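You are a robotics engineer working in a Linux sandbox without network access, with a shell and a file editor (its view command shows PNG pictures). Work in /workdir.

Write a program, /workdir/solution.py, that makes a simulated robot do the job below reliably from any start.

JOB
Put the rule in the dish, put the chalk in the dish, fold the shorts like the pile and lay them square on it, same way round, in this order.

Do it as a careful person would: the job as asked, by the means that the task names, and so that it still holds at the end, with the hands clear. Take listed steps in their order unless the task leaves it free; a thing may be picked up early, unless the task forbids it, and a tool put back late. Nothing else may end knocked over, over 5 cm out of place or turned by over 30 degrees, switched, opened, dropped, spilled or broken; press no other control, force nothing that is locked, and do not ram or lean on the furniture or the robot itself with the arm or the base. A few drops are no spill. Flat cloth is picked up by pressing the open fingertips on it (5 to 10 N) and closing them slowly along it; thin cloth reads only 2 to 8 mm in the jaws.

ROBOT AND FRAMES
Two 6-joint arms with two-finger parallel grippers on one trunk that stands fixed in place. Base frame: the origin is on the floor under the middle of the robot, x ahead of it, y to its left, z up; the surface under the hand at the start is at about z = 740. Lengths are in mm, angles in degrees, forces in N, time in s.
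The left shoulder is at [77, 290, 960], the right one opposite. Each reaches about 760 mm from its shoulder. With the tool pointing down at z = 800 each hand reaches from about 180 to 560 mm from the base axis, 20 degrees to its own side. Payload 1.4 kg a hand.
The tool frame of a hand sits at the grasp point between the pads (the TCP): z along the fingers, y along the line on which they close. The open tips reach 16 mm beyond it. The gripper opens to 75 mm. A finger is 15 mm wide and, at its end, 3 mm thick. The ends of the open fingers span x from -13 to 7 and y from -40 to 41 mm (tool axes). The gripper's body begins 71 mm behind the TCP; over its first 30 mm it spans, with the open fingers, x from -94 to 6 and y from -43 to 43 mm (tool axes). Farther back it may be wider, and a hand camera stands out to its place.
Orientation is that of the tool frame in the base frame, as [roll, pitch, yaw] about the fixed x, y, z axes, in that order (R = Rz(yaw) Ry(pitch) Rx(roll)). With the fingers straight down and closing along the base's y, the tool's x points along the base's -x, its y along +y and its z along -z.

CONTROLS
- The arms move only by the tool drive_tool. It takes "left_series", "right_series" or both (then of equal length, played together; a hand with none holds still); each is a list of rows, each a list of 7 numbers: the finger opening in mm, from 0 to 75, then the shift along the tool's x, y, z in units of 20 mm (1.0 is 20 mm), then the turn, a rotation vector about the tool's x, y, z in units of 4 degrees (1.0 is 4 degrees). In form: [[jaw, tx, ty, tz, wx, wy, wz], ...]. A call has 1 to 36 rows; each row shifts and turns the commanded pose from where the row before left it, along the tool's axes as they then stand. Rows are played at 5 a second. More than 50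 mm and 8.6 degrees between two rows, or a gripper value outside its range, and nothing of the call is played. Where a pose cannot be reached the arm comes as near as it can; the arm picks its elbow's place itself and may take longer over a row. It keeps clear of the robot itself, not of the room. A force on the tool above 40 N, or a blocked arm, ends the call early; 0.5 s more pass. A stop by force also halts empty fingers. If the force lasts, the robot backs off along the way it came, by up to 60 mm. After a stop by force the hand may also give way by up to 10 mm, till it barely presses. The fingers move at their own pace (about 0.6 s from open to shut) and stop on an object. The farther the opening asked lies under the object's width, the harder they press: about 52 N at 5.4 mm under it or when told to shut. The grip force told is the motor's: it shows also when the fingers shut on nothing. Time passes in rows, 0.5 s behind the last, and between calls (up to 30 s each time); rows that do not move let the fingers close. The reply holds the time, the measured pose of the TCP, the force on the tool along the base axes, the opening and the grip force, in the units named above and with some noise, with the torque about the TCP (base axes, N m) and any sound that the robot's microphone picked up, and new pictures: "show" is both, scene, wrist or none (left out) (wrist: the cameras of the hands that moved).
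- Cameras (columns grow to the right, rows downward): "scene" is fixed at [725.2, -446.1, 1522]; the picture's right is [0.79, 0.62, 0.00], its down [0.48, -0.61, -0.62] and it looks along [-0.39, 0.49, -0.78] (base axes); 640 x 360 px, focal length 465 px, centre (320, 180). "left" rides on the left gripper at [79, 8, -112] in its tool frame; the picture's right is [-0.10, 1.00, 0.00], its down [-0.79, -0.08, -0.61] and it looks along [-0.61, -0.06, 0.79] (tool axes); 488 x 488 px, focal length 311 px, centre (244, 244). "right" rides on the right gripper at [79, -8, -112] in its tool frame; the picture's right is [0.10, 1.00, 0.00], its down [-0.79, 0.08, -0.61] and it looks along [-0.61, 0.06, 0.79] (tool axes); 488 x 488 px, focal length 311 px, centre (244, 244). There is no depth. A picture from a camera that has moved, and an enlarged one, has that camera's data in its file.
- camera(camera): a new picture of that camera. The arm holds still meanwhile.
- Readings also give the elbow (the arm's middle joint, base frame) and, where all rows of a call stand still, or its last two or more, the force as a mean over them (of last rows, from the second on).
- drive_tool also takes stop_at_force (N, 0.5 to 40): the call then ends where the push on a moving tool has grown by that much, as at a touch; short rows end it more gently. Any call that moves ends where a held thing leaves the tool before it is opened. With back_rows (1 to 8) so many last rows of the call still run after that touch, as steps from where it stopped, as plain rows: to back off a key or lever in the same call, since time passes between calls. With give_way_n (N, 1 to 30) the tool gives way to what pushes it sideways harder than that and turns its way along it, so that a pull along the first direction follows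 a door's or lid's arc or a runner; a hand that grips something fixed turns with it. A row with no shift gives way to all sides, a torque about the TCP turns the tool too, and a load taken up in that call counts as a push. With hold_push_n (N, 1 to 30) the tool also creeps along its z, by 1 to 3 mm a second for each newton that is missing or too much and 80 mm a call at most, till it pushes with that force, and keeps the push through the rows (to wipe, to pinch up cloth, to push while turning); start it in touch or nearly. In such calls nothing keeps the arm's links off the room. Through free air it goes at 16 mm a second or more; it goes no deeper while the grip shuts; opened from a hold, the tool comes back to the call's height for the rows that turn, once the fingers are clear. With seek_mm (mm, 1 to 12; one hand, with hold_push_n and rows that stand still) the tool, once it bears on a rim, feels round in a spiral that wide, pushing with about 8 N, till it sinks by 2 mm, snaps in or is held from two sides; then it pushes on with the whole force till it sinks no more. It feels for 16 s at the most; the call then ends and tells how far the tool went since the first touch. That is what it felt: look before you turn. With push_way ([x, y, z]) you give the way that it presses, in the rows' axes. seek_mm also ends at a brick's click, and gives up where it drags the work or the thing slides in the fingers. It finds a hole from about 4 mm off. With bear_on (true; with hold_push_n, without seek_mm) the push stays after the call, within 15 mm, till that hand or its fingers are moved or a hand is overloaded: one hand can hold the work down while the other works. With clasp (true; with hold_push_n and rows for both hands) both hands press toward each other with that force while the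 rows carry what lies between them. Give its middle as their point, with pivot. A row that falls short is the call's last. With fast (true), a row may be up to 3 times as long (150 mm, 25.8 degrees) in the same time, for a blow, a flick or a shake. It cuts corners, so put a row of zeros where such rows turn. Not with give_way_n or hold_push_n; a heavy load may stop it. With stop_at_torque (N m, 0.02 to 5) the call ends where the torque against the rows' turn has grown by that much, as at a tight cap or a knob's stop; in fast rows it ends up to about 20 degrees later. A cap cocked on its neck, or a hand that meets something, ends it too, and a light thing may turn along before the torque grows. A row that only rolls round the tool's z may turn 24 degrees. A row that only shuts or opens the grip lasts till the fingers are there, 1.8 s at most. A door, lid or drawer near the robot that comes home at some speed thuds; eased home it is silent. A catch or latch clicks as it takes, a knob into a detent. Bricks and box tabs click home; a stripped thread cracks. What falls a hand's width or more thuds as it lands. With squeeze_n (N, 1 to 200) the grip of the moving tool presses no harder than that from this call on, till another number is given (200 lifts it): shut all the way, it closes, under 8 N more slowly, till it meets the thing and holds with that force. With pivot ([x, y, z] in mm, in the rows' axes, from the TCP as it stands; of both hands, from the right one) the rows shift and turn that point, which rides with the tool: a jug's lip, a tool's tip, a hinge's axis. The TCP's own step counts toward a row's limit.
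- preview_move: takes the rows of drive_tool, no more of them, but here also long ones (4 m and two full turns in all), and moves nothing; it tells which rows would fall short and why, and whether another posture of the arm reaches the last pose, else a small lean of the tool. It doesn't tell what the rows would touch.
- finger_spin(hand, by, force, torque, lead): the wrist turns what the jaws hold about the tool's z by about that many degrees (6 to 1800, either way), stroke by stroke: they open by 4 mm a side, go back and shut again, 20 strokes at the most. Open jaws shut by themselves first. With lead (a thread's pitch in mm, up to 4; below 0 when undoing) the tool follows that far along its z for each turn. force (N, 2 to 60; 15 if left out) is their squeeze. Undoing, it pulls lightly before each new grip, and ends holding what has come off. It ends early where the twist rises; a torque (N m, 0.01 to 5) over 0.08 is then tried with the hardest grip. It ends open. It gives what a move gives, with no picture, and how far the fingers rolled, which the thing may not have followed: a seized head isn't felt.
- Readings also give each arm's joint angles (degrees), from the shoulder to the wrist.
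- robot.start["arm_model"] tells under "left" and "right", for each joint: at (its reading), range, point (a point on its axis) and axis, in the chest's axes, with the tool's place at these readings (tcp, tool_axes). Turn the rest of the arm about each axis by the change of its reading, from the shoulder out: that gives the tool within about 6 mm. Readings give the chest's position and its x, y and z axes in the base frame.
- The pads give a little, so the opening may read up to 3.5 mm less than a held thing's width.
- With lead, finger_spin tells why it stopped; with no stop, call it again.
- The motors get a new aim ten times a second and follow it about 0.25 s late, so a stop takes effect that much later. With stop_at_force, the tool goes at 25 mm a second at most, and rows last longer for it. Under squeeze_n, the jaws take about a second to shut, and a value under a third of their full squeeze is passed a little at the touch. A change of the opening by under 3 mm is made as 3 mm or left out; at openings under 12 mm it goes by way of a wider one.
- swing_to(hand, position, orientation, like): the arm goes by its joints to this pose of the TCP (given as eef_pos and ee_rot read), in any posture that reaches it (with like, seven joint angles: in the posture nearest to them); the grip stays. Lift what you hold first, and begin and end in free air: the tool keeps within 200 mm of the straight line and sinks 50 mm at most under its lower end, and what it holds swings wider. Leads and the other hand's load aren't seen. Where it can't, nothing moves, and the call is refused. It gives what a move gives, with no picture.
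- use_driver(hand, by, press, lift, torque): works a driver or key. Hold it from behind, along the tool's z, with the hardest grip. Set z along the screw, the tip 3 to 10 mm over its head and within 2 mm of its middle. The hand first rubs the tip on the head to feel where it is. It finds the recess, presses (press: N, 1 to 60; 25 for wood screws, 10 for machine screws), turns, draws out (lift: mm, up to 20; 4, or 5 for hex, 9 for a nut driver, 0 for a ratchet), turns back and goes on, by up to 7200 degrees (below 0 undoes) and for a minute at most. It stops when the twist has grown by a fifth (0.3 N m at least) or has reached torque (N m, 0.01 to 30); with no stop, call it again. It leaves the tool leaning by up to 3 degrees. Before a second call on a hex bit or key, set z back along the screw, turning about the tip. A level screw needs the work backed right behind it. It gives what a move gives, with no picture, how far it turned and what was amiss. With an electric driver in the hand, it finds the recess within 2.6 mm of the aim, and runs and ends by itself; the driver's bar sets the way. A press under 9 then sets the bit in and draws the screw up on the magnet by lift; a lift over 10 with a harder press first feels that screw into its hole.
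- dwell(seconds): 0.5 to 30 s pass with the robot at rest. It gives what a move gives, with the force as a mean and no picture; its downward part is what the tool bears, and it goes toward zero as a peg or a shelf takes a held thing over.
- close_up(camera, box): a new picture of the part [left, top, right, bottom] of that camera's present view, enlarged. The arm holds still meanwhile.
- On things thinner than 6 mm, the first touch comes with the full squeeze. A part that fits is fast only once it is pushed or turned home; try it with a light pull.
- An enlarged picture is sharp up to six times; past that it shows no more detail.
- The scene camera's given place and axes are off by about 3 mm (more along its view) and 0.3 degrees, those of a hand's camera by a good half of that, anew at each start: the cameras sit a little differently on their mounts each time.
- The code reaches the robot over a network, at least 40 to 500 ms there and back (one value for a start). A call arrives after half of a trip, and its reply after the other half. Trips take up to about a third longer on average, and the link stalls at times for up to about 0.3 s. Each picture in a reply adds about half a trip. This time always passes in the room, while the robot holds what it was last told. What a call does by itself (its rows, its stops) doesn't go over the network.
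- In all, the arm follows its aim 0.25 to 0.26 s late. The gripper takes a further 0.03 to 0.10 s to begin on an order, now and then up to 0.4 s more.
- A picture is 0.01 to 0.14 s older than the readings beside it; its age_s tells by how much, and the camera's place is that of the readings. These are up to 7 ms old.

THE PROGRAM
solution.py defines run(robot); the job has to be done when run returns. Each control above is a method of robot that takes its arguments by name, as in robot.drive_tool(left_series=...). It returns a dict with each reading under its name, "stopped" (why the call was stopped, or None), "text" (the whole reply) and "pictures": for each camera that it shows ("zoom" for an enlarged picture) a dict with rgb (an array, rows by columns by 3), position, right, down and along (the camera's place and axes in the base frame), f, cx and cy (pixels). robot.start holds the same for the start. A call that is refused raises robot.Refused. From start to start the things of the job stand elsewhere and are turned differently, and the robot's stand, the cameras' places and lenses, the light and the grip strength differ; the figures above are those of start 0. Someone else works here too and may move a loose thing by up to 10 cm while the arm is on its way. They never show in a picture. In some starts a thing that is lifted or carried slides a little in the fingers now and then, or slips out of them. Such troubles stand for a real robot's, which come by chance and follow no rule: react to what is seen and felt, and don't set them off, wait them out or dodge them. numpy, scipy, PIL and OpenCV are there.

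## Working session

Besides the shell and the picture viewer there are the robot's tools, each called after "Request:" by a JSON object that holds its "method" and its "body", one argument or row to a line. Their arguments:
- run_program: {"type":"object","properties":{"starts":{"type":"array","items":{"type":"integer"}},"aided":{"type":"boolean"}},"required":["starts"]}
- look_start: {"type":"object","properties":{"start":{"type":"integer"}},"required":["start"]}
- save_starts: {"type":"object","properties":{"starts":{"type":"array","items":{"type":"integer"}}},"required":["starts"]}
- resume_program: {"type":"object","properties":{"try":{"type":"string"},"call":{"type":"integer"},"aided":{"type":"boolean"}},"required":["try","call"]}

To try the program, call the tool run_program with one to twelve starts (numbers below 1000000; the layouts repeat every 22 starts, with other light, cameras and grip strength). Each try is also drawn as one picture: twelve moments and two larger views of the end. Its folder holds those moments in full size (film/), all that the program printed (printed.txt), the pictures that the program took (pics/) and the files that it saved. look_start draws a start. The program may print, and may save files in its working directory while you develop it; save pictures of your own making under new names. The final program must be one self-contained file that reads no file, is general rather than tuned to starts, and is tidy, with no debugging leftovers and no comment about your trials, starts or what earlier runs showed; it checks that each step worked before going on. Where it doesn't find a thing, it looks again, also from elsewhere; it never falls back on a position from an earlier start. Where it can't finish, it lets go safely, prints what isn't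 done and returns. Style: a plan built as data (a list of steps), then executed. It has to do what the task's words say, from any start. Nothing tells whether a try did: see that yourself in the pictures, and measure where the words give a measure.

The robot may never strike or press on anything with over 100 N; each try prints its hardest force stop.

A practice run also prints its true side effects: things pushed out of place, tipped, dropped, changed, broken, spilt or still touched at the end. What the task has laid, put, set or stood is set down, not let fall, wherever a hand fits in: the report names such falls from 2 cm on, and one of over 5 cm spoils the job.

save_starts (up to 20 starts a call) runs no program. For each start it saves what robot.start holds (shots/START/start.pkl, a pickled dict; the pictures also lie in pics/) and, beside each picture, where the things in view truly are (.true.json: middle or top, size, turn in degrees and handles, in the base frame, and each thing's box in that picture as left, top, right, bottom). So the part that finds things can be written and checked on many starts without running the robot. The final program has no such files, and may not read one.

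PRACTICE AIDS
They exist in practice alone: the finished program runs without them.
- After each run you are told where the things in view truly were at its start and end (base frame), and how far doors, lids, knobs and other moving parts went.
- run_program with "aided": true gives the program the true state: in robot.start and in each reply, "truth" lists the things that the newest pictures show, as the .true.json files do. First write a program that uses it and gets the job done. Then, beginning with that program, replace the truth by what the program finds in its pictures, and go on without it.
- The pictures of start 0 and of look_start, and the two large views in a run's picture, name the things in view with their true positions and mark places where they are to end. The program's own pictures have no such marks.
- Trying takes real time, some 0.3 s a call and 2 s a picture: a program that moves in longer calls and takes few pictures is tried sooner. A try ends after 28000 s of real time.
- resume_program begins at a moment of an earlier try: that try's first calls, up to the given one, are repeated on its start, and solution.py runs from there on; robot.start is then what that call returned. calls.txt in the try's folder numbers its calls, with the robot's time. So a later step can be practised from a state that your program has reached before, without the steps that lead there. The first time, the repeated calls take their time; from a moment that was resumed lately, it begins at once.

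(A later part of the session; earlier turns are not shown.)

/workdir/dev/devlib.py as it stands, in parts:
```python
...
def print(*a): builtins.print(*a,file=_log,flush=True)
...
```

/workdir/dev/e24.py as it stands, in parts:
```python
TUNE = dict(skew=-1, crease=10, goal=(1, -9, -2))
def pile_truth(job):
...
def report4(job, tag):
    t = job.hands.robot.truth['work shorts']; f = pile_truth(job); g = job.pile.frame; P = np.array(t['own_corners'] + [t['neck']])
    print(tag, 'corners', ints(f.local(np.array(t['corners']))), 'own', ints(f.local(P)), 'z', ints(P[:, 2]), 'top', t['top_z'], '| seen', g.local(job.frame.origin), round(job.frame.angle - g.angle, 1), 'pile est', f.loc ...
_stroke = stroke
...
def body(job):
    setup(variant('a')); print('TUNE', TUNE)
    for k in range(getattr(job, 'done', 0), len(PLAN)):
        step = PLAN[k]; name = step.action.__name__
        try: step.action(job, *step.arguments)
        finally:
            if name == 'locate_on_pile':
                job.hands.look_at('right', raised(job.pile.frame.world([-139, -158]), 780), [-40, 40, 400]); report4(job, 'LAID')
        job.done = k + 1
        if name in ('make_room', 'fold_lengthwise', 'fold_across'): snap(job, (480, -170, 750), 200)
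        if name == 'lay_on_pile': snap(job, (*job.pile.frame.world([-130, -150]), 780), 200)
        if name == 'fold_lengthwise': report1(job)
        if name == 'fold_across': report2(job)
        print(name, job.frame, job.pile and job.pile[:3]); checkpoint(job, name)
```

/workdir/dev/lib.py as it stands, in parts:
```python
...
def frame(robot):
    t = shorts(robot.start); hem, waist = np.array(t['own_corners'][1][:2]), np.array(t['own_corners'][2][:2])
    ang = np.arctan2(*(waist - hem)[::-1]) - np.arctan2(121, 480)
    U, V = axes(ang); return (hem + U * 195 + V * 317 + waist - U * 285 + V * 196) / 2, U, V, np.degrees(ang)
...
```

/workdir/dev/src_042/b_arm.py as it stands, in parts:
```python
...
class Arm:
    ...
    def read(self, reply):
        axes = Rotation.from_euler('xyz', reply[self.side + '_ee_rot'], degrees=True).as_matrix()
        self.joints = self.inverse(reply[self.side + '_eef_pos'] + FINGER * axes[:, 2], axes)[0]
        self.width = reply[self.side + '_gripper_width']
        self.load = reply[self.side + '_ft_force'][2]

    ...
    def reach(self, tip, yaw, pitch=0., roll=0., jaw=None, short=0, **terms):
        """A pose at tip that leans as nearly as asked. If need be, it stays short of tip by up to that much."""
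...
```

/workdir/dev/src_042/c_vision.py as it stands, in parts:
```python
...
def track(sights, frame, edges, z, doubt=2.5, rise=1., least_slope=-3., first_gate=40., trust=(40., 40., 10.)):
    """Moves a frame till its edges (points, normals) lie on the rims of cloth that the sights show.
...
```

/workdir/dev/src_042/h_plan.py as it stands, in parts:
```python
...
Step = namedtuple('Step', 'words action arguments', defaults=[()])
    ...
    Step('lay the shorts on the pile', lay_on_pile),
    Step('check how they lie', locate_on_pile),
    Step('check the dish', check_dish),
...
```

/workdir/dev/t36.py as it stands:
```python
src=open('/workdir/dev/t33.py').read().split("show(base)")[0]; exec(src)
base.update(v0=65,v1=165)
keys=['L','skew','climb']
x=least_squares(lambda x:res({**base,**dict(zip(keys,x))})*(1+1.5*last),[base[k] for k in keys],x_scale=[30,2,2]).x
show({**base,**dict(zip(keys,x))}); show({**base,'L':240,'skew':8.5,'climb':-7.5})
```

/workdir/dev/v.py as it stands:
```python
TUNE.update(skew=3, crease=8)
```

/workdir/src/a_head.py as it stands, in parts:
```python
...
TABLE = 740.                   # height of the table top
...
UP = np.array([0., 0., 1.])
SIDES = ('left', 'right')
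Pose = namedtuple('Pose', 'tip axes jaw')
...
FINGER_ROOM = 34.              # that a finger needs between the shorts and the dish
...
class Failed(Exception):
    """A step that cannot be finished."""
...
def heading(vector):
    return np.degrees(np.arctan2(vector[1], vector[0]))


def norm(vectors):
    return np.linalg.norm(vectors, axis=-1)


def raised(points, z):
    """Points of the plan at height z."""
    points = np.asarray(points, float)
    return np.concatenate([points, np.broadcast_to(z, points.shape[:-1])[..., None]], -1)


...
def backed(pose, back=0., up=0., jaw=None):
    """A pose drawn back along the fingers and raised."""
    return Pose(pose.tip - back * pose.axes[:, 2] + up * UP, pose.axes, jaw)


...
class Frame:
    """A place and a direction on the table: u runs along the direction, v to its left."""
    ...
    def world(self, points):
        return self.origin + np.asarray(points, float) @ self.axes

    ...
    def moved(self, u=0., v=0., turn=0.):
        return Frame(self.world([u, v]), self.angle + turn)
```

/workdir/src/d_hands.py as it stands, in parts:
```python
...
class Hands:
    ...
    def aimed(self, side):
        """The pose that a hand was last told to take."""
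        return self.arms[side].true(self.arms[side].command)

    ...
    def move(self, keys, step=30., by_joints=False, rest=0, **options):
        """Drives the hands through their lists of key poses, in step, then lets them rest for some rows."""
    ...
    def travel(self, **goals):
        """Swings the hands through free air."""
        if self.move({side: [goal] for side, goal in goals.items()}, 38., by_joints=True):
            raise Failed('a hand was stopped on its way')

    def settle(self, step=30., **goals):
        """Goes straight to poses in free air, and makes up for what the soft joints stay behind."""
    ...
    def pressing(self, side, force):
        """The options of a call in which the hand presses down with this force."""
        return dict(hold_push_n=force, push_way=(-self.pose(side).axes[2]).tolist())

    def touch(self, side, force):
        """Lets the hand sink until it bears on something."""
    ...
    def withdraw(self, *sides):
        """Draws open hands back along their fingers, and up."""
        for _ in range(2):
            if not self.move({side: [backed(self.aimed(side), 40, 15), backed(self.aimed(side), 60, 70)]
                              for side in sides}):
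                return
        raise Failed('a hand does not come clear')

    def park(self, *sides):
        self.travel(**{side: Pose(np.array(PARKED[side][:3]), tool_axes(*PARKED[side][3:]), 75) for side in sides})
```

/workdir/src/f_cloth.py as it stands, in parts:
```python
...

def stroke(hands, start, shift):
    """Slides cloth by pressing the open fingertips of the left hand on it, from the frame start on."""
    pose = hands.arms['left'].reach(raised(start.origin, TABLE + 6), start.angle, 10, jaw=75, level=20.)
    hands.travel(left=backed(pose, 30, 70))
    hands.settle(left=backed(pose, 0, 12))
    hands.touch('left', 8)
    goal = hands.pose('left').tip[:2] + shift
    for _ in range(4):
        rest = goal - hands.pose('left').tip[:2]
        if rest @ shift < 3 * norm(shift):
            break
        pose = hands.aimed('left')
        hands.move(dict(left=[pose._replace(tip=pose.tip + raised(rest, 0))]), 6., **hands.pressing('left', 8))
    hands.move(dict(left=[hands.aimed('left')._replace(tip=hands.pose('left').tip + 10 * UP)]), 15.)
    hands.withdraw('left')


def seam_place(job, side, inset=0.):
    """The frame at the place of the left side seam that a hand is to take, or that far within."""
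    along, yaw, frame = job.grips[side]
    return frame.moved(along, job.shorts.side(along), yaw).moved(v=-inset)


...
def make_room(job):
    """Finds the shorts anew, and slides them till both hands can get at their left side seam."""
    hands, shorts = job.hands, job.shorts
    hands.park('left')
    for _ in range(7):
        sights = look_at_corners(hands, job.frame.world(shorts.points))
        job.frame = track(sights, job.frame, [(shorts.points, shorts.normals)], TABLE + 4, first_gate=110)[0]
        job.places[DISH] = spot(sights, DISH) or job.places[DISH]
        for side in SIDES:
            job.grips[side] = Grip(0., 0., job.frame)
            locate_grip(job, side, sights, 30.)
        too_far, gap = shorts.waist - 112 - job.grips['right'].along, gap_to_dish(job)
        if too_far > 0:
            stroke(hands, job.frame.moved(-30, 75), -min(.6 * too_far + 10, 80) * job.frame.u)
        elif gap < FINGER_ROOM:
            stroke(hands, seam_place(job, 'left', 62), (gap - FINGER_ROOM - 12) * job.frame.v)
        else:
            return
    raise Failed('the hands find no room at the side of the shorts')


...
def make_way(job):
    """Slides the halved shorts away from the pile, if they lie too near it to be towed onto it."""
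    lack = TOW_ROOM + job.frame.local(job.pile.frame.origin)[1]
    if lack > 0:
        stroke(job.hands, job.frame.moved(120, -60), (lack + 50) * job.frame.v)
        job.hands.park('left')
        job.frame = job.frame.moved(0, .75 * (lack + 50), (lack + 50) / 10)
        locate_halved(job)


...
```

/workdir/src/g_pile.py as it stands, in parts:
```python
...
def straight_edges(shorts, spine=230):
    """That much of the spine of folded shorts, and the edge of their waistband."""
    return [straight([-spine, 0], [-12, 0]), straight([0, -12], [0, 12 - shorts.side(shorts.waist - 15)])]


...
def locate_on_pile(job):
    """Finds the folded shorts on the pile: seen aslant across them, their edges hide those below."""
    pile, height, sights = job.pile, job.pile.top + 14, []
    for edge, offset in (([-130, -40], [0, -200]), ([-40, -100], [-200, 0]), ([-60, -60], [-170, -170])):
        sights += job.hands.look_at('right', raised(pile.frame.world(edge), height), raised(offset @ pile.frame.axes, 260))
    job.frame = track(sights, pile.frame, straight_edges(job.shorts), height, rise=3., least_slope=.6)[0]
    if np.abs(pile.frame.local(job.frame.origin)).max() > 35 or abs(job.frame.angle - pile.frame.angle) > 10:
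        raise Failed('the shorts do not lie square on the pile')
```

```bash
cd /workdir && python3 dev/t31.py 043 049; cat dev/t33.py; python3 dev/towdata.py 042 043 049; python3 dev/t36.py | tail -45
```

```text
043_start0 343: v6 21.2(-0.6) | 274: v-58 20.6(-0.5) | 215: v-93 12.3(-1.5) | 157: v-124 4.0(-0.8) || end tip [-247. -245.] grip [-243. -245.] angle -1.1 len -3
043_start12 314: v-36 43.3(+2.6) | 260: v-85 34.2(+3.6) | 201: v-132 22.0(+4.0) | 145: v-169 11.3(+2.1) || end tip [-248. -243.] grip [-243. -242.] angle -1.9 len -2
043_start15 345: v16 33.6(-0.6) | 280: v-48 30.8(-0.3) | 218: v-102 23.2(-0.5) | 160: v-144 14.0(-1.1) || end tip [-241. -243.] grip [-238. -244.] angle -1.9 len 3
043_start17 308: v-32 33.1(+1.2) | 250: v-84 28.7(+0.4) | 192: v-125 18.8(-0.7) | 134: v-164 10.6(-1.6) || end tip [-262. -239.] grip [-246. -239.] angle -3.3 len 1
043_start19 313: v-25 30.9(-0.2) | 256: v-74 25.3(-0.4) | 195: v-114 14.5(-0.6) | 138: v-152 6.2(-0.7) || end tip [-246. -243.] grip [-246. -245.] angle -3.6 len -12
043_start2 311: v-12 32.8(+0.0) | 254: v-67 29.2(+0.7) | 191: v-114 18.4(+0.4) | 135: v-154 10.1(-1.0) || end tip [-240. -235.] grip [-240. -236.] angle -1.5 len -9
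043_start20 308: v-20 34.4(+0.1) | 253: v-71 29.3(+0.2) | 193: v-111 19.0(-0.1) | 138: v-148 10.3(-0.4) || end tip [-256. -226.] grip [-241. -227.] angle -3.6 len 8
043_start21 340: v4 37.5(-0.2) | 272: v-61 33.3(+0.2) | 212: v-108 22.6(+0.2) | 152: v-148 12.1(+0.5) || end tip [-250. -235.] grip [-248. -240.] angle -5.4 len -5
043_start40 334: v-40 52.6(+0.2) | 277: v-103 46.8(-0.0) | 222: v-157 36.7(+0.0) | 162: v-202 27.3(-0.3) || end tip [-255. -247.] grip [-243. -250.] angle 0.7 len 4
043_start5 348: v-0 33.2(-1.4) | 285: v-59 29.0(-0.9) | 225: v-108 19.9(-0.4) | 168: v-147 8.6(-0.9) || end tip [-243. -250.] grip [-238. -250.] angle -4.0 len 2
043_start7 332: v-5 33.9(-0.2) | 269: v-65 27.9(-0.3) | 212: v-109 17.2(-0.7) | 153: v-145 6.4(-0.1) || end tip [-244. -249.] grip [-246. -249.] angle -2.8 len -2
043_start9 314: v-30 32.4(+0.5) | 260: v-80 25.8(+0.4) | 201: v-120 14.6(-0.1) | 146: v-149 5.3(-1.2) || end tip [-257. -246.] grip [-249. -241.] angle -0.8 len 4
049_start0 338: v-1 26.8(-0.0) | 271: v-65 24.7(+0.3) | 212: v-103 16.9(-0.5) | 157: v-138 9.3(-1.4) || end tip [-253. -243.] grip [-250. -243.] angle -0.6 len -7
049_start12 324: v-52 48.4(+5.2) | 264: v-111 41.5(+2.5) | 210: v-160 32.6(+1.3) | 145: v-199 21.1(+1.2) || end tip [-262. -250.] grip [-255. -247.] angle 2.8 len 5
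049_start15 309: v-31 35.5(+0.4) | 252: v-83 29.9(+0.3) | 193: v-127 18.6(+0.1) | 134: v-165 9.5(-0.6) || end tip [-251. -244.] grip [-248. -244.] angle -1.4 len -6
049_start17 306: v-28 27.8(+1.6) | 248: v-79 23.1(+1.1) | 188: v-117 13.7(-0.4) | 128: v-155 5.7(-0.9) || end tip [-260. -239.] grip [-244. -239.] angle -6.5 len -5
049_start19 364: v33 35.4(-0.6) | 306: v-29 35.9(-0.5) | 247: v-83 30.0(-0.4) | 186: v-132 19.5(-1.4) || end tip [-243. -239.] grip [-243. -239.] angle -0.6 len -6
049_start2 314: v-27 34.8(+0.0) | 257: v-80 29.0(+0.7) | 195: v-128 19.4(-0.0) | 139: v-165 11.3(-0.7) || end tip [-249. -248.] grip [-251. -248.] angle 1.8 len -8
049_start20 309: v-31 29.1(+0.3) | 253: v-77 23.9(-0.3) | 194: v-117 13.4(-0.4) | 139: v-153 6.0(-0.7) || end tip [-255. -248.] grip [-243. -248.] angle -3.8 len 3
049_start21 346: v5 37.1(+0.1) | 276: v-60 33.4(+0.3) | 213: v-112 23.3(-0.3) | 156: v-146 12.7(-0.1) || end tip [-256. -236.] grip [-254. -241.] angle -5.4 len -6
049_start40 319: v-37 43.1(-0.3) | 261: v-94 36.7(-0.5) | 201: v-146 26.5(-0.7) | 143: v-190 17.7(-0.5) || end tip [-258. -252.] grip [-249. -253.] angle -1.1 len 4
049_start5 326: v-17 31.3(-0.8) | 266: v-72 26.8(-0.6) | 210: v-114 16.6(-0.3) | 157: v-148 5.9(-0.4) || end tip [-247. -249.] grip [-241. -248.] angle -2.8 len 2
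049_start7 321: v-22 33.7(+0.4) | 259: v-80 27.2(+0.5) | 195: v-126 14.5(+0.5) | 136: v-164 4.8(+0.3) || end tip [-247. -253.] grip [-248. -255.] angle -4.1 len -5
049_start9 321: v-20 33.1(+1.2) | 264: v-76 27.9(+1.2) | 210: v-117 17.6(+0.8) | 161: v-144 7.3(-0.1) || end tip [-253. -248.] grip [-246. -242.] angle -1.1 len -1
exec(open('/workdir/dev/off.py').read())
D=pickle.load(open('/workdir/dev/tows.pkl','rb'))
def dense(p):
    s=np.r_[0,np.cumsum(norm(np.diff(p[:,:2],axis=0)))]; n=max(int(s[-1]/6),2); t=np.linspace(0,s[-1],n+1); return np.c_[[np.interp(t,s,p[:,i]) for i in range(3)]].T
SEG=[]
for d in D:
    sl=heading(-d['grip']); O=[(i,P) for i,P,_ in d['obs']]+[(len(d['path'])-1,d['end'])]
    for k,((i,P),(j,Q)) in enumerate(zip(O,O[1:])):
        if k==0: continue
        a=heading(P[4]-d['path'][i,:2])-sl; b=heading(Q[4]-d['path'][j,:2])-sl
        SEG.append((d['name'],dense(d['path'][i:j+1]),a,b,sl,k==len(O)-2))
def sim(p,a,sl,m):
    for x,y in zip(p,p[1:]):
        w=np.interp(-x[1],[m['v0'],m['v1']],[0,1]); w2=np.interp(-y[1],[m['v0'],m['v1']],[0,1])
        on=np.interp(-x[1],[m['o0'],m['o1']],[0,1])
        sway=wrap(heading(y-x)-(a+sl+180+m['skew']+on*m['skew2']))
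        a+=np.degrees(norm((y-x)[:2])*np.sin(np.radians(sway))/(m['L']+on*m['L2']))+m['climb']*(w2-w)
    return a
base=dict(L=210,L2=0,skew=6,skew2=0,climb=-6,v0=20,v1=160,o0=60,o1=160)
def res(m): return np.array([sim(p,a,sl,m)-b for _,p,a,b,sl,_ in SEG])
last=np.array([s[5] for s in SEG]); v=np.array([s[1][0,1] for s in SEG])
def show(m):
    r=res(m); print({k:round(float(x),1) for k,x in m.items()}); print('   last %.2f+-%.2f'%(r[last].mean(),r[last].std()),' | '.join('%.2f+-%.2f'%(r[k].mean(),r[k].std()) for lo,hi in ((100,999),(20,100),(-50,20),(-100,-50),(-200,-100)) for k in [~last&(v>lo)&(v<=hi)]))
show(base)
for keys in (['L','skew','climb'],['L','skew','climb','L2'],['L','skew','climb','L2','skew2'],['L','skew','climb','L2','skew2','v0','v1']):
    x=least_squares(lambda x:res({**base,**dict(zip(keys,x))})*(1+last),[base[k] for k in keys],x_scale=[{'L':30,'L2':30,'v0':30,'v1':30}.get(k,2) for k in keys],diff_step=None).x
    m={**base,**dict(zip(keys,x))}; show(m)
print(res(m)[last])
# body against diagonal
for d in D:
    E=d['end']; sl=heading(-d['grip']); a=heading(E[4]-d['path'][-1,:2])-sl
    C=E[5:]; sp=C[np.argmax(C@[-1,1])]; p=dense(d['path']); 
    print(d['name'],'diag %.1f'%a,'waist %.1f'%(heading(E[4]-E[2])-90-a),'spine %.1f'%(heading(E[4]-sp)-a),'last pull %.0f'%wrap(heading(p[-1]-p[-7])-sl-180),'%.0f'%wrap(heading(p[-1]-p[-17])-sl-180),'neck',E[4].round(),'tip',d['path'][-1].round(),'grip',d['grip'].round(),'est',d['est'])
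36
{'L': 240.5, 'L2': 0.0, 'skew': 10.2, 'skew2': 0.0, 'climb': -7.8, 'v0': 65.0, 'v1': 165.0, 'o0': 60.0, 'o1': 160.0}
   last 0.15+-1.59 -0.45+-0.80 | -0.57+-1.48 | 0.43+-1.67 | -0.13+-1.02 | -0.07+-0.96
{'L': 240.0, 'L2': 0.0, 'skew': 8.5, 'skew2': 0.0, 'climb': -7.5, 'v0': 65.0, 'v1': 165.0, 'o0': 60.0, 'o1': 160.0}
   last 0.91+-1.61 -0.06+-0.79 | -0.17+-1.47 | 0.83+-1.65 | 0.33+-1.03 | 0.35+-0.94
```

```bash
cd /workdir && cat > dev/t42.py <<'E'
import sys,glob,re,numpy as np
np.set_printoptions(precision=1,suppress=True,linewidth=200)
R=[]
for d in sorted(sum([glob.glob('/workdir/runs/%s_start*'%a) for a in sys.argv[1:]],[])):
    txt=open(d+'/my.txt').read(); m=re.search(r'LAID corners (\[\[.*?\]\]) own (\[\[.*?\]\]) z (\[.*?\]) top (\S+) \| seen \[ *(\S+) +(\S+) *\] (\S+) pile est \[ *(\S+) +(\S+) *\] (\S+)',txt)
    if not m: continue
    C,O=(np.array(eval(m[i])) for i in (1,2)); P=np.r_[C,O]; lo,hi=P.min(0),P.max(0); sp=C[np.argmax(C@[-1,1])]; nk=C[np.argmax(C@[1,1])]
    a1=np.degrees(np.arctan2(*(nk-sp)[::-1])); a2=np.degrees(np.arctan2(*(O[4]-O[2])[::-1]))-90
    R.append([float(m[i]) for i in range(5,11)]+[*nk,a1,a2,hi[0],-278-lo[0],hi[1],-317-lo[1]])
R=np.array(R); print(len(R))
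for n,x in (('neck corner - seen',R[:,6:8]-R[:,:2]),('same - est',R[:,6:8]-R[:,:2]-R[:,3:5]),('spine, waist angle - seen',R[:,8:10]-R[:,2:3]),('seen',R[:,:3]),('est',R[:,3:6]),('out',R[:,10:])): print(n,x.mean(0),x.std(0))
X=np.c_[np.ones(len(R)),R[:,:3]]
for k,n in enumerate(('waist','crease','spine','hem')):
    y=R[:,10+k]; c=np.linalg.lstsq(X,y,rcond=None)[0]; print(n,c.round(2).tolist(),'sd',y.std().round(1),(y-X@c).std().round(1))
print(np.corrcoef(R[:,:3].T))
E
python3 dev/t42.py 041 042 043 049;  python3 dev/t42.py 049
```

```text
48
neck corner - seen [6.1 4.2] [2.5 3.2]
same - est [5. 5.] [4.5 4.5]
spine, waist angle - seen [2.1 2.4] [1.1 1.1]
seen [-6.8 -8.7 -1.4] [ 9.1 10.5  3.1]
est [ 1.1 -0.8 -0.2] [4.  3.  0.4]
out [  4.8   2.3   0.1 -12.5] [ 5.   7.1  9.3 12.6]
waist [14.07, 0.93, 0.01, 1.99] sd 5.0 3.5
crease [-2.64, -0.32, -0.38, 0.38] sd 7.1 6.8
spine [6.6, -0.06, 1.06, -1.59] sd 9.3 5.3
hem [-15.92, 0.17, -0.52, -0.05] sd 12.6 10.6
[[ 1.  -0.8 -0.9]
 [-0.8  1.   0.8]
 [-0.9  0.8  1. ]]
12
neck corner - seen [6.3 5. ] [2.8 4. ]
same - est [5.3 5.7] [5.3 5.1]
spine, waist angle - seen [2.  2.6] [1.  1.2]
seen [ -5.4 -10.   -1.8] [ 9.9 11.7  3.4]
est [ 1.  -0.8 -0.2] [4.4 3.  0.4]
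out [ 6.5  0.7  1.  -8.8] [ 4.5  8.4 10.8 12.4]
waist [17.82, 1.11, 0.05, 2.66] sd 4.5 3.0
crease [-6.88, -0.81, 0.47, -4.27] sd 8.4 7.6
spine [18.77, 0.81, 1.1, 1.35] sd 10.8 2.7
hem [-5.85, 1.11, -0.87, 3.11] sd 12.4 6.4
[[ 1.  -0.9 -1. ]
 [-0.9  1.   0.9]
 [-1.   0.9  1. ]]
```

```bash
cd /workdir && cp -r src dev/src_049 && python3 - <<'E'
p='src/f_cloth.py'; s=open(p).read()
a=s.index('def stroke('); b=s.index('def seam_place')
s=s[:a]+'''def stroke(hands, side, start, shift, turn=0., level=TABLE, force=8, jaw=75):
    """Slides and turns cloth that lies on this level, by pressing open fingertips on it at the frame start."""
    pose = hands.arms[side].reach(raised(start.origin, level + 18), start.angle, 0, jaw=jaw, level=20.)
    hands.travel(**{side: backed(pose, 30, 60)})
    hands.settle(**{side: pose})
    goal = hands.pose(side).tip[:2] + shift
    hands.touch(side, force)
    axes = Rotation.from_euler('z', turn, degrees=True).as_matrix() @ hands.aimed(side).axes
    for _ in range(4):
        rest = goal - hands.pose(side).tip[:2]
        if rest @ shift < 3 * norm(shift):
            break
        hands.move({side: [Pose(hands.aimed(side).tip + raised(rest, 0), axes, None)]}, 6.,
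                   **hands.pressing(side, force))
    hands.move({side: [Pose(hands.pose(side).tip + 10 * UP, axes, None)]}, 15.)
    hands.withdraw(side)


'''+s[b:]
s=s.replace("stroke(hands, job.frame.moved(-30, 75), -min(.6 * too_far + 10, 80) * job.frame.u)","stroke(hands, 'left', job.frame.moved(-30, 75), -min(.6 * too_far + 10, 80) * job.frame.u)")
s=s.replace("stroke(hands, seam_place(job, 'left', 62), (gap - FINGER_ROOM - 12) * job.frame.v)","stroke(hands, 'right', job.frame.moved(10, -70), (gap - FINGER_ROOM - 12) * job.frame.v)")
s=s.replace("stroke(job.hands, job.frame.moved(120, -60), (lack + 50) * job.frame.v)","stroke(job.hands, 'left', job.frame.moved(120, -60), (lack + 50) * job.frame.v)")
s=s.replace("""    hands.park('left')
    for _ in range(7):
        sights = look_at_corners""","""    for _ in range(7):
        hands.park(*SIDES)
        sights = look_at_corners""")
open(p,'w').write(s)
p='src/g_pile.py'; s=open(p).read()
a=s.index("    job.frame = track(sights, pile.frame, straight_edges(job.shorts), height, rise=3.")
s=s[:a]+'''    job.frame = track(sights, pile.frame, straight_edges(job.shorts), height, rise=3., least_slope=.6)[0]
    job.frame = job.frame.moved(6, 4, 2.2)


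def square_up(job):
    """Nudges the folded shorts at their spine, till they lie square on the pile."""
    hands, goal, spot = job.hands, job.pile.frame.moved(0, -4), [-95, -55]
    for nudges_left in (2, 1, 0):
        locate_on_pile(job)
        off, turn = norm(goal.origin - job.frame.origin), goal.angle - job.frame.angle
        print('   nudge', off, turn); report4(job, 'LAID' if off < 10 or not nudges_left else 'FIRST')
        if off < (10 if nudges_left else 25):
            return
        if nudges_left:
            start = job.frame.world(spot)
            stroke(hands, 'right', Frame(start, heading(start - hands.arms['right'].base)), goal.world(spot) - start,
                   turn, job.pile.top + 12, 5, 40)
    raise Failed('the shorts do not lie square on the pile')


'''
open(p,'w').write(s)
p='src/h_plan.py'; s=open(p).read()
s=s.replace("Step('check how they lie', locate_on_pile)","Step('square them up', square_up)")
open(p,'w').write(s)
p='dev/e24.py'; s=open(p).read()
s=s.replace("""def stroke(hands, start, shift):
    print('   need stroke', start, shift); _stroke(hands, start, shift)""","""def stroke(hands, side, start, shift, *a):
    print('   need stroke', hands.robot.n(), side, start, shift, a); _stroke(hands, side, start, shift, *a)""")
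s=s.replace("name == 'locate_on_pile'","name == 'square_up'").replace("; report4(job, 'LAID')","").replace("skew=-1, crease=10","skew=3, crease=9")
s=s.replace("round(job.pile.length))","round(job.pile.length), 'pile', f)")
open(p,'w').write(s)
E
echo "def setup(v): TUNE.update(goal=(1, -9, -2 + (2.5 if start_no() in (0, 2, 9, 12, 19, 40) else -2)))" > dev/v.py; dev/mk.sh dev/e24.py dev/v.py; tail -25 src/g_pile.py
```

```text
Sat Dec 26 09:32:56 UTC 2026
def locate_on_pile(job):
    """Finds the folded shorts on the pile: seen aslant across them, their edges hide those below."""
    pile, height, sights = job.pile, job.pile.top + 14, []
    for edge, offset in (([-130, -40], [0, -200]), ([-40, -100], [-200, 0]), ([-60, -60], [-170, -170])):
        sights += job.hands.look_at('right', raised(pile.frame.world(edge), height), raised(offset @ pile.frame.axes, 260))
    job.frame = track(sights, pile.frame, straight_edges(job.shorts), height, rise=3., least_slope=.6)[0]
    job.frame = job.frame.moved(6, 4, 2.2)


def square_up(job):
    """Nudges the folded shorts at their spine, till they lie square on the pile."""
    hands, goal, spot = job.hands, job.pile.frame.moved(0, -4), [-95, -55]
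    for nudges_left in (2, 1, 0):
        locate_on_pile(job)
        off, turn = norm(goal.origin - job.frame.origin), goal.angle - job.frame.angle
        print('   nudge', off, turn); report4(job, 'LAID' if off < 10 or not nudges_left else 'FIRST')
        if off < (10 if nudges_left else 25):
            return
        if nudges_left:
            start = job.frame.world(spot)
            stroke(hands, 'right', Frame(start, heading(start - hands.arms['right'].base)), goal.world(spot) - start,
                   turn, job.pile.top + 12, 5, 40)
    raise Failed('the shorts do not lie square on the pile')
```

Request:
{"method": "run_program", "body": {
  "starts": [0,2,5,7,9,12,15,17,19,20,21,40],
  "aided": true
}}

```text
start 0: the program ran to its end; ended at 491 s after 300 calls; force stops 0; side effects: none; picture: runs/050_start0/film.png
truly, at the start (base frame, mm): rule middle [520.0, 260.0, 751.0], turned 97.0 degrees; crew dish top [311.0, 161.0, 744.0], turned -105.0 degrees; chalk middle [643.0, 185.0, 751.0], turned -4.0 degrees; work shorts middle [468.0, -260.0, 743.0], its own corners (two of the hem, then the upper outer ends) [[259.0, 77.0, 746.0], [203.0, -555.0, 746.0], [691.0, -479.0, 747.0], [725.0, -87.0, 751.0]], the middle of its top edge [709.0, -281.0, 742.0], 100% lying open; dish middle [311.0, 161.0, 754.0], turned -105.0 degrees
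truly, at the end (base frame, mm): rule middle [305.0, 142.0, 755.0], turned 164.0 degrees; crew dish top [311.0, 161.0, 744.0], turned -105.0 degrees; chalk middle [315.0, 187.0, 755.0], turned -15.0 degrees; work shorts middle [382.0, -765.0, 782.0], its own corners (two of the hem, then the upper outer ends) [[459.0, -898.0, 773.0], [468.0, -939.0, 766.0], [540.0, -814.0, 775.0], [526.0, -805.0, 807.0]], the middle of its top edge [525.0, -623.0, 787.0], 31% lying open; folded shorts middle [391.0, -780.0, 764.0], turned -86.0 degrees; dish middle [311.0, 161.0, 754.0], turned -105.0 degrees; folded shorts middle [372.0, -780.0, 748.0], turned -88.0 degrees

start 2: the program ran to its end; ended at 400 s after 243 calls; force stops 0; side effects: none; picture: runs/050_start2/film.png
truly, at the start (base frame, mm): rule middle [495.0, 193.0, 751.0], turned -60.0 degrees; crew dish top [293.0, 205.0, 744.0], turned -95.0 degrees; chalk middle [626.0, 181.0, 751.0], turned 99.0 degrees; work shorts middle [468.0, -260.0, 743.0], its own corners (two of the hem, then the upper outer ends) [[259.0, 77.0, 746.0], [203.0, -555.0, 746.0], [691.0, -479.0, 747.0], [725.0, -87.0, 751.0]], the middle of its top edge [709.0, -281.0, 742.0], 100% lying open; dish middle [293.0, 205.0, 754.0], turned -95.0 degrees
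truly, at the end (base frame, mm): rule middle [293.0, 182.0, 755.0], turned -2.0 degrees; crew dish top [293.0, 205.0, 744.0], turned -95.0 degrees; chalk middle [295.0, 229.0, 755.0], turned -4.0 degrees; work shorts middle [468.0, -735.0, 782.0], its own corners (two of the hem, then the upper outer ends) [[562.0, -872.0, 773.0], [569.0, -899.0, 778.0], [628.0, -766.0, 773.0], [610.0, -778.0, 801.0]], the middle of its top edge [596.0, -588.0, 792.0], 31% lying open; dish middle [293.0, 205.0, 754.0], turned -95.0 degrees; folded shorts middle [474.0, -754.0, 764.0], turned -83.0 degrees; folded shorts middle [456.0, -753.0, 748.0], turned -86.0 degrees

start 5: the program ran to its end; ended at 531 s after 275 calls; force stops 0; side effects: none; picture: runs/050_start5/film.png
truly, at the start (base frame, mm): rule middle [437.0, 162.0, 751.0], turned -77.0 degrees; crew dish top [287.0, 146.0, 744.0], turned -92.0 degrees; chalk middle [559.0, 124.0, 751.0], turned 128.0 degrees; work shorts middle [468.0, -310.0, 743.0], its own corners (two of the hem, then the upper outer ends) [[259.0, 27.0, 746.0], [203.0, -605.0, 746.0], [691.0, -529.0, 747.0], [725.0, -137.0, 751.0]], the middle of its top edge [709.0, -331.0, 742.0], 100% lying open; dish middle [287.0, 146.0, 754.0], turned -92.0 degrees
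truly, at the end (base frame, mm): rule middle [283.0, 124.0, 755.0], turned -2.0 degrees; crew dish top [284.0, 146.0, 744.0], turned -92.0 degrees; chalk middle [290.0, 172.0, 755.0], turned 177.0 degrees; work shorts middle [477.0, -791.0, 782.0], its own corners (two of the hem, then the upper outer ends) [[562.0, -927.0, 773.0], [569.0, -961.0, 772.0], [634.0, -839.0, 776.0], [618.0, -843.0, 798.0]], the middle of its top edge [618.0, -652.0, 791.0], 31% lying open; folded shorts middle [495.0, -812.0, 764.0], turned -82.0 degrees; folded shorts middle [477.0, -812.0, 748.0], turned -84.0 degrees; dish middle [284.0, 146.0, 754.0], turned -92.0 degrees

start 7: the program ran to its end; ended at 484 s after 283 calls; force stops 0; side effects: none; picture: runs/050_start7/film.png
truly, at the start (base frame, mm): rule middle [422.0, 62.0, 751.0], turned -83.0 degrees; crew dish top [242.0, 111.0, 744.0], turned -93.0 degrees; chalk middle [566.0, 84.0, 751.0], turned 22.0 degrees; work shorts middle [418.0, -310.0, 743.0], its own corners (two of the hem, then the upper outer ends) [[209.0, 27.0, 746.0], [153.0, -605.0, 746.0], [641.0, -529.0, 747.0], [675.0, -137.0, 751.0]], the middle of its top edge [659.0, -331.0, 742.0], 100% lying open; dish middle [242.0, 111.0, 754.0], turned -93.0 degrees
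truly, at the end (base frame, mm): rule middle [251.0, 95.0, 755.0], turned -4.0 degrees; crew dish top [242.0, 111.0, 744.0], turned -93.0 degrees; chalk middle [276.0, 136.0, 755.0], turned -3.0 degrees; work shorts middle [441.0, -800.0, 782.0], its own corners (two of the hem, then the upper outer ends) [[507.0, -946.0, 773.0], [524.0, -975.0, 772.0], [590.0, -861.0, 776.0], [583.0, -857.0, 796.0]], the middle of its top edge [591.0, -670.0, 788.0], 31% lying open; folded shorts middle [457.0, -823.0, 764.0], turned -87.0 degrees; folded shorts middle [438.0, -825.0, 748.0], turned -90.0 degrees; dish middle [242.0, 111.0, 754.0], turned -93.0 degrees

start 9: the program ran to its end; ended at 442 s after 278 calls; force stops 0; side effects: none; picture: runs/050_start9/film.png
truly, at the start (base frame, mm): rule middle [462.0, 168.0, 751.0], turned -143.0 degrees; crew dish top [298.0, 225.0, 744.0], turned -97.0 degrees; chalk middle [536.0, 282.0, 751.0], turned 98.0 degrees; work shorts middle [468.0, -210.0, 743.0], its own corners (two of the hem, then the upper outer ends) [[259.0, 127.0, 746.0], [203.0, -505.0, 746.0], [691.0, -429.0, 747.0], [725.0, -37.0, 751.0]], the middle of its top edge [709.0, -231.0, 742.0], 100% lying open; dish middle [298.0, 225.0, 754.0], turned -97.0 degrees
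truly, at the end (base frame, mm): rule middle [295.0, 203.0, 755.0], turned 174.0 degrees; crew dish top [298.0, 225.0, 744.0], turned -97.0 degrees; chalk middle [299.0, 247.0, 755.0], turned 172.0 degrees; work shorts middle [484.0, -726.0, 782.0], its own corners (two of the hem, then the upper outer ends) [[572.0, -872.0, 773.0], [595.0, -876.0, 773.0], [645.0, -745.0, 773.0], [642.0, -758.0, 789.0]], the middle of its top edge [603.0, -566.0, 789.0], 30% lying open; dish middle [298.0, 225.0, 754.0], turned -97.0 degrees; folded shorts middle [497.0, -740.0, 764.0], turned -84.0 degrees; folded shorts middle [479.0, -740.0, 748.0], turned -86.0 degrees

start 12: the program ran to its end; ended at 474 s after 321 calls; force stops 0; side effects: none; picture: runs/050_start12/film.png
truly, at the start (base frame, mm): rule middle [494.0, 162.0, 751.0], turned -37.0 degrees; crew dish top [257.0, 96.0, 744.0], turned -90.0 degrees; chalk middle [501.0, 13.0, 751.0], turned 19.0 degrees; work shorts middle [418.0, -310.0, 743.0], its own corners (two of the hem, then the upper outer ends) [[209.0, 27.0, 746.0], [153.0, -605.0, 746.0], [641.0, -529.0, 747.0], [675.0, -137.0, 751.0]], the middle of its top edge [659.0, -331.0, 742.0], 100% lying open; dish middle [257.0, 96.0, 754.0], turned -90.0 degrees
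truly, at the end (base frame, mm): rule middle [273.0, 73.0, 755.0], turned 1.0 degrees; crew dish top [257.0, 96.0, 744.0], turned -90.0 degrees; chalk middle [276.0, 124.0, 755.0], turned -1.0 degrees; work shorts middle [420.0, -790.0, 783.0], its own corners (two of the hem, then the upper outer ends) [[464.0, -875.0, 774.0], [455.0, -971.0, 772.0], [561.0, -863.0, 774.0], [550.0, -888.0, 793.0]], the middle of its top edge [588.0, -695.0, 784.0], 30% lying open; folded shorts middle [425.0, -818.0, 764.0], turned -108.0 degrees; folded shorts middle [417.0, -802.0, 748.0], turned -110.0 degrees; dish middle [257.0, 96.0, 754.0], turned -90.0 degrees

start 15: the program ran to its end; ended at 431 s after 244 calls; force stops 0; side effects: none; picture: runs/050_start15/film.png
truly, at the start (base frame, mm): rule middle [545.0, 255.0, 751.0], turned 124.0 degrees; crew dish top [301.0, 183.0, 744.0], turned -90.0 degrees; chalk middle [520.0, 63.0, 751.0], turned -24.0 degrees; work shorts middle [468.0, -260.0, 743.0], its own corners (two of the hem, then the upper outer ends) [[259.0, 77.0, 746.0], [203.0, -555.0, 746.0], [691.0, -479.0, 747.0], [725.0, -87.0, 751.0]], the middle of its top edge [709.0, -281.0, 742.0], 100% lying open; dish middle [301.0, 183.0, 754.0], turned -90.0 degrees
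truly, at the end (base frame, mm): rule middle [300.0, 162.0, 755.0], turned 180.0 degrees; crew dish top [301.0, 183.0, 744.0], turned -90.0 degrees; chalk middle [305.0, 207.0, 755.0], turned -1.0 degrees; work shorts middle [408.0, -765.0, 782.0], its own corners (two of the hem, then the upper outer ends) [[477.0, -902.0, 773.0], [482.0, -944.0, 774.0], [560.0, -831.0, 777.0], [550.0, -825.0, 800.0]], the middle of its top edge [563.0, -637.0, 784.0], 31% lying open; dish middle [301.0, 183.0, 754.0], turned -90.0 degrees; folded shorts middle [430.0, -796.0, 764.0], turned -89.0 degrees; folded shorts middle [410.0, -799.0, 748.0], turned -91.0 degrees

start 17: the program ran to its end; ended at 432 s after 264 calls; force stops 0; side effects: none; picture: runs/050_start17/film.png
truly, at the start (base frame, mm): rule middle [414.0, 109.0, 751.0], turned -93.0 degrees; crew dish top [276.0, 115.0, 744.0], turned -97.0 degrees; chalk middle [483.0, 79.0, 751.0], turned -121.0 degrees; work shorts middle [418.0, -310.0, 743.0], its own corners (two of the hem, then the upper outer ends) [[209.0, 27.0, 746.0], [153.0, -605.0, 746.0], [641.0, -528.0, 747.0], [675.0, -137.0, 751.0]], the middle of its top edge [659.0, -331.0, 742.0], 100% lying open; dish middle [276.0, 115.0, 754.0], turned -97.0 degrees
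truly, at the end (base frame, mm): rule middle [273.0, 94.0, 755.0], turned -5.0 degrees; crew dish top [276.0, 115.0, 744.0], turned -97.0 degrees; chalk middle [284.0, 139.0, 755.0], turned 174.0 degrees; work shorts middle [341.0, -777.0, 784.0], its own corners (two of the hem, then the upper outer ends) [[372.0, -851.0, 774.0], [400.0, -950.0, 773.0], [490.0, -836.0, 774.0], [475.0, -861.0, 795.0]], the middle of its top edge [500.0, -667.0, 789.0], 29% lying open; folded shorts middle [353.0, -804.0, 764.0], turned -93.0 degrees; folded shorts middle [333.0, -800.0, 748.0], turned -96.0 degrees; dish middle [276.0, 115.0, 754.0], turned -97.0 degrees

start 19: the program ran to its end; ended at 470 s after 290 calls; force stops 0; side effects: none; picture: runs/050_start19/film.png
truly, at the start (base frame, mm): rule middle [486.0, 112.0, 751.0], turned -120.0 degrees; chalk middle [622.0, 16.0, 751.0], turned 125.0 degrees; work shorts middle [418.0, -310.0, 743.0], its own corners (two of the hem, then the upper outer ends) [[209.0, 27.0, 746.0], [153.0, -605.0, 746.0], [641.0, -528.0, 747.0], [675.0, -137.0, 751.0]], the middle of its top edge [659.0, -331.0, 742.0], 100% lying open; dish middle [245.0, 120.0, 754.0], turned -95.0 degrees
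truly, at the end (base frame, mm): rule middle [257.0, 102.0, 755.0], turned 178.0 degrees; crew dish top [245.0, 120.0, 744.0], turned -95.0 degrees; chalk middle [267.0, 146.0, 755.0], turned 174.0 degrees; work shorts middle [375.0, -796.0, 781.0], its own corners (two of the hem, then the upper outer ends) [[452.0, -942.0, 774.0], [470.0, -949.0, 773.0], [538.0, -827.0, 774.0], [528.0, -849.0, 792.0]], the middle of its top edge [515.0, -653.0, 790.0], 31% lying open; folded shorts middle [392.0, -803.0, 764.0], turned -88.0 degrees; folded shorts middle [373.0, -806.0, 748.0], turned -91.0 degrees; dish middle [245.0, 120.0, 754.0], turned -95.0 degrees

start 20: the program ran to its end; ended at 494 s after 273 calls; force stops 0; side effects: none; picture: runs/050_start20/film.png
truly, at the start (base frame, mm): rule middle [494.0, 129.0, 751.0], turned -135.0 degrees; crew dish top [318.0, 181.0, 744.0], turned -79.0 degrees; chalk middle [597.0, 140.0, 751.0], turned -81.0 degrees; work shorts middle [468.0, -260.0, 743.0], its own corners (two of the hem, then the upper outer ends) [[259.0, 77.0, 746.0], [203.0, -555.0, 746.0], [691.0, -479.0, 747.0], [725.0, -87.0, 751.0]], the middle of its top edge [709.0, -281.0, 742.0], 100% lying open; dish middle [318.0, 181.0, 754.0], turned -79.0 degrees
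truly, at the end (base frame, mm): rule middle [319.0, 160.0, 755.0], turned -168.0 degrees; crew dish top [318.0, 181.0, 744.0], turned -79.0 degrees; chalk middle [315.0, 203.0, 755.0], turned -169.0 degrees; work shorts middle [400.0, -773.0, 782.0], its own corners (two of the hem, then the upper outer ends) [[451.0, -939.0, 774.0], [466.0, -957.0, 780.0], [547.0, -835.0, 776.0], [542.0, -827.0, 796.0]], the middle of its top edge [547.0, -639.0, 780.0], 30% lying open; dish middle [318.0, 181.0, 754.0], turned -79.0 degrees; folded shorts middle [409.0, -797.0, 764.0], turned -88.0 degrees; folded shorts middle [390.0, -800.0, 748.0], turned -91.0 degrees

start 21: the program ran to its end; ended at 524 s after 292 calls; force stops 0; side effects: none; picture: runs/050_start21/film.png
truly, at the start (base frame, mm): rule middle [522.0, 95.0, 751.0], turned 63.0 degrees; crew dish top [313.0, 167.0, 744.0], turned -86.0 degrees; chalk middle [537.0, 212.0, 751.0], turned -61.0 degrees; work shorts middle [468.0, -260.0, 743.0], its own corners (two of the hem, then the upper outer ends) [[259.0, 77.0, 746.0], [203.0, -555.0, 746.0], [691.0, -479.0, 747.0], [725.0, -87.0, 751.0]], the middle of its top edge [709.0, -281.0, 742.0], 100% lying open; dish middle [313.0, 167.0, 754.0], turned -86.0 degrees
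truly, at the end (base frame, mm): rule middle [311.0, 146.0, 755.0], turned 4.0 degrees; crew dish top [313.0, 167.0, 744.0], turned -86.0 degrees; chalk middle [317.0, 190.0, 755.0], turned 3.0 degrees; work shorts middle [446.0, -757.0, 781.0], its own corners (two of the hem, then the upper outer ends) [[499.0, -925.0, 773.0], [516.0, -931.0, 786.0], [598.0, -813.0, 776.0], [590.0, -813.0, 797.0]], the middle of its top edge [593.0, -622.0, 788.0], 30% lying open; folded shorts middle [460.0, -787.0, 764.0], turned -85.0 degrees; dish middle [313.0, 167.0, 754.0], turned -86.0 degrees; folded shorts middle [442.0, -787.0, 748.0], turned -88.0 degrees

start 40: the program ran to its end; ended at 568 s after 293 calls; force stops 0; side effects: none; picture: runs/050_start40/film.png
truly, at the start (base frame, mm): rule middle [530.0, 338.0, 751.0], turned 17.0 degrees; crew dish top [345.0, 335.0, 744.0], turned -91.0 degrees; chalk middle [656.0, 228.0, 751.0], turned -162.0 degrees; work shorts middle [518.0, -110.0, 743.0], its own corners (two of the hem, then the upper outer ends) [[309.0, 227.0, 746.0], [253.0, -405.0, 746.0], [741.0, -329.0, 747.0], [775.0, 63.0, 751.0]], the middle of its top edge [759.0, -131.0, 742.0], 100% lying open; dish middle [345.0, 335.0, 754.0], turned -91.0 degrees
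truly, at the end (base frame, mm): rule middle [344.0, 314.0, 755.0], turned -1.0 degrees; crew dish top [346.0, 335.0, 744.0], turned -91.0 degrees; chalk middle [344.0, 359.0, 755.0], turned 180.0 degrees; work shorts middle [486.0, -582.0, 782.0], its own corners (two of the hem, then the upper outer ends) [[546.0, -720.0, 773.0], [561.0, -753.0, 767.0], [635.0, -656.0, 771.0], [618.0, -653.0, 794.0]], the middle of its top edge [649.0, -466.0, 788.0], 31% lying open; dish middle [346.0, 335.0, 754.0], turned -91.0 degrees; folded shorts middle [489.0, -598.0, 764.0], turned -97.0 degrees; folded shorts middle [472.0, -589.0, 748.0], turned -100.0 degrees
```

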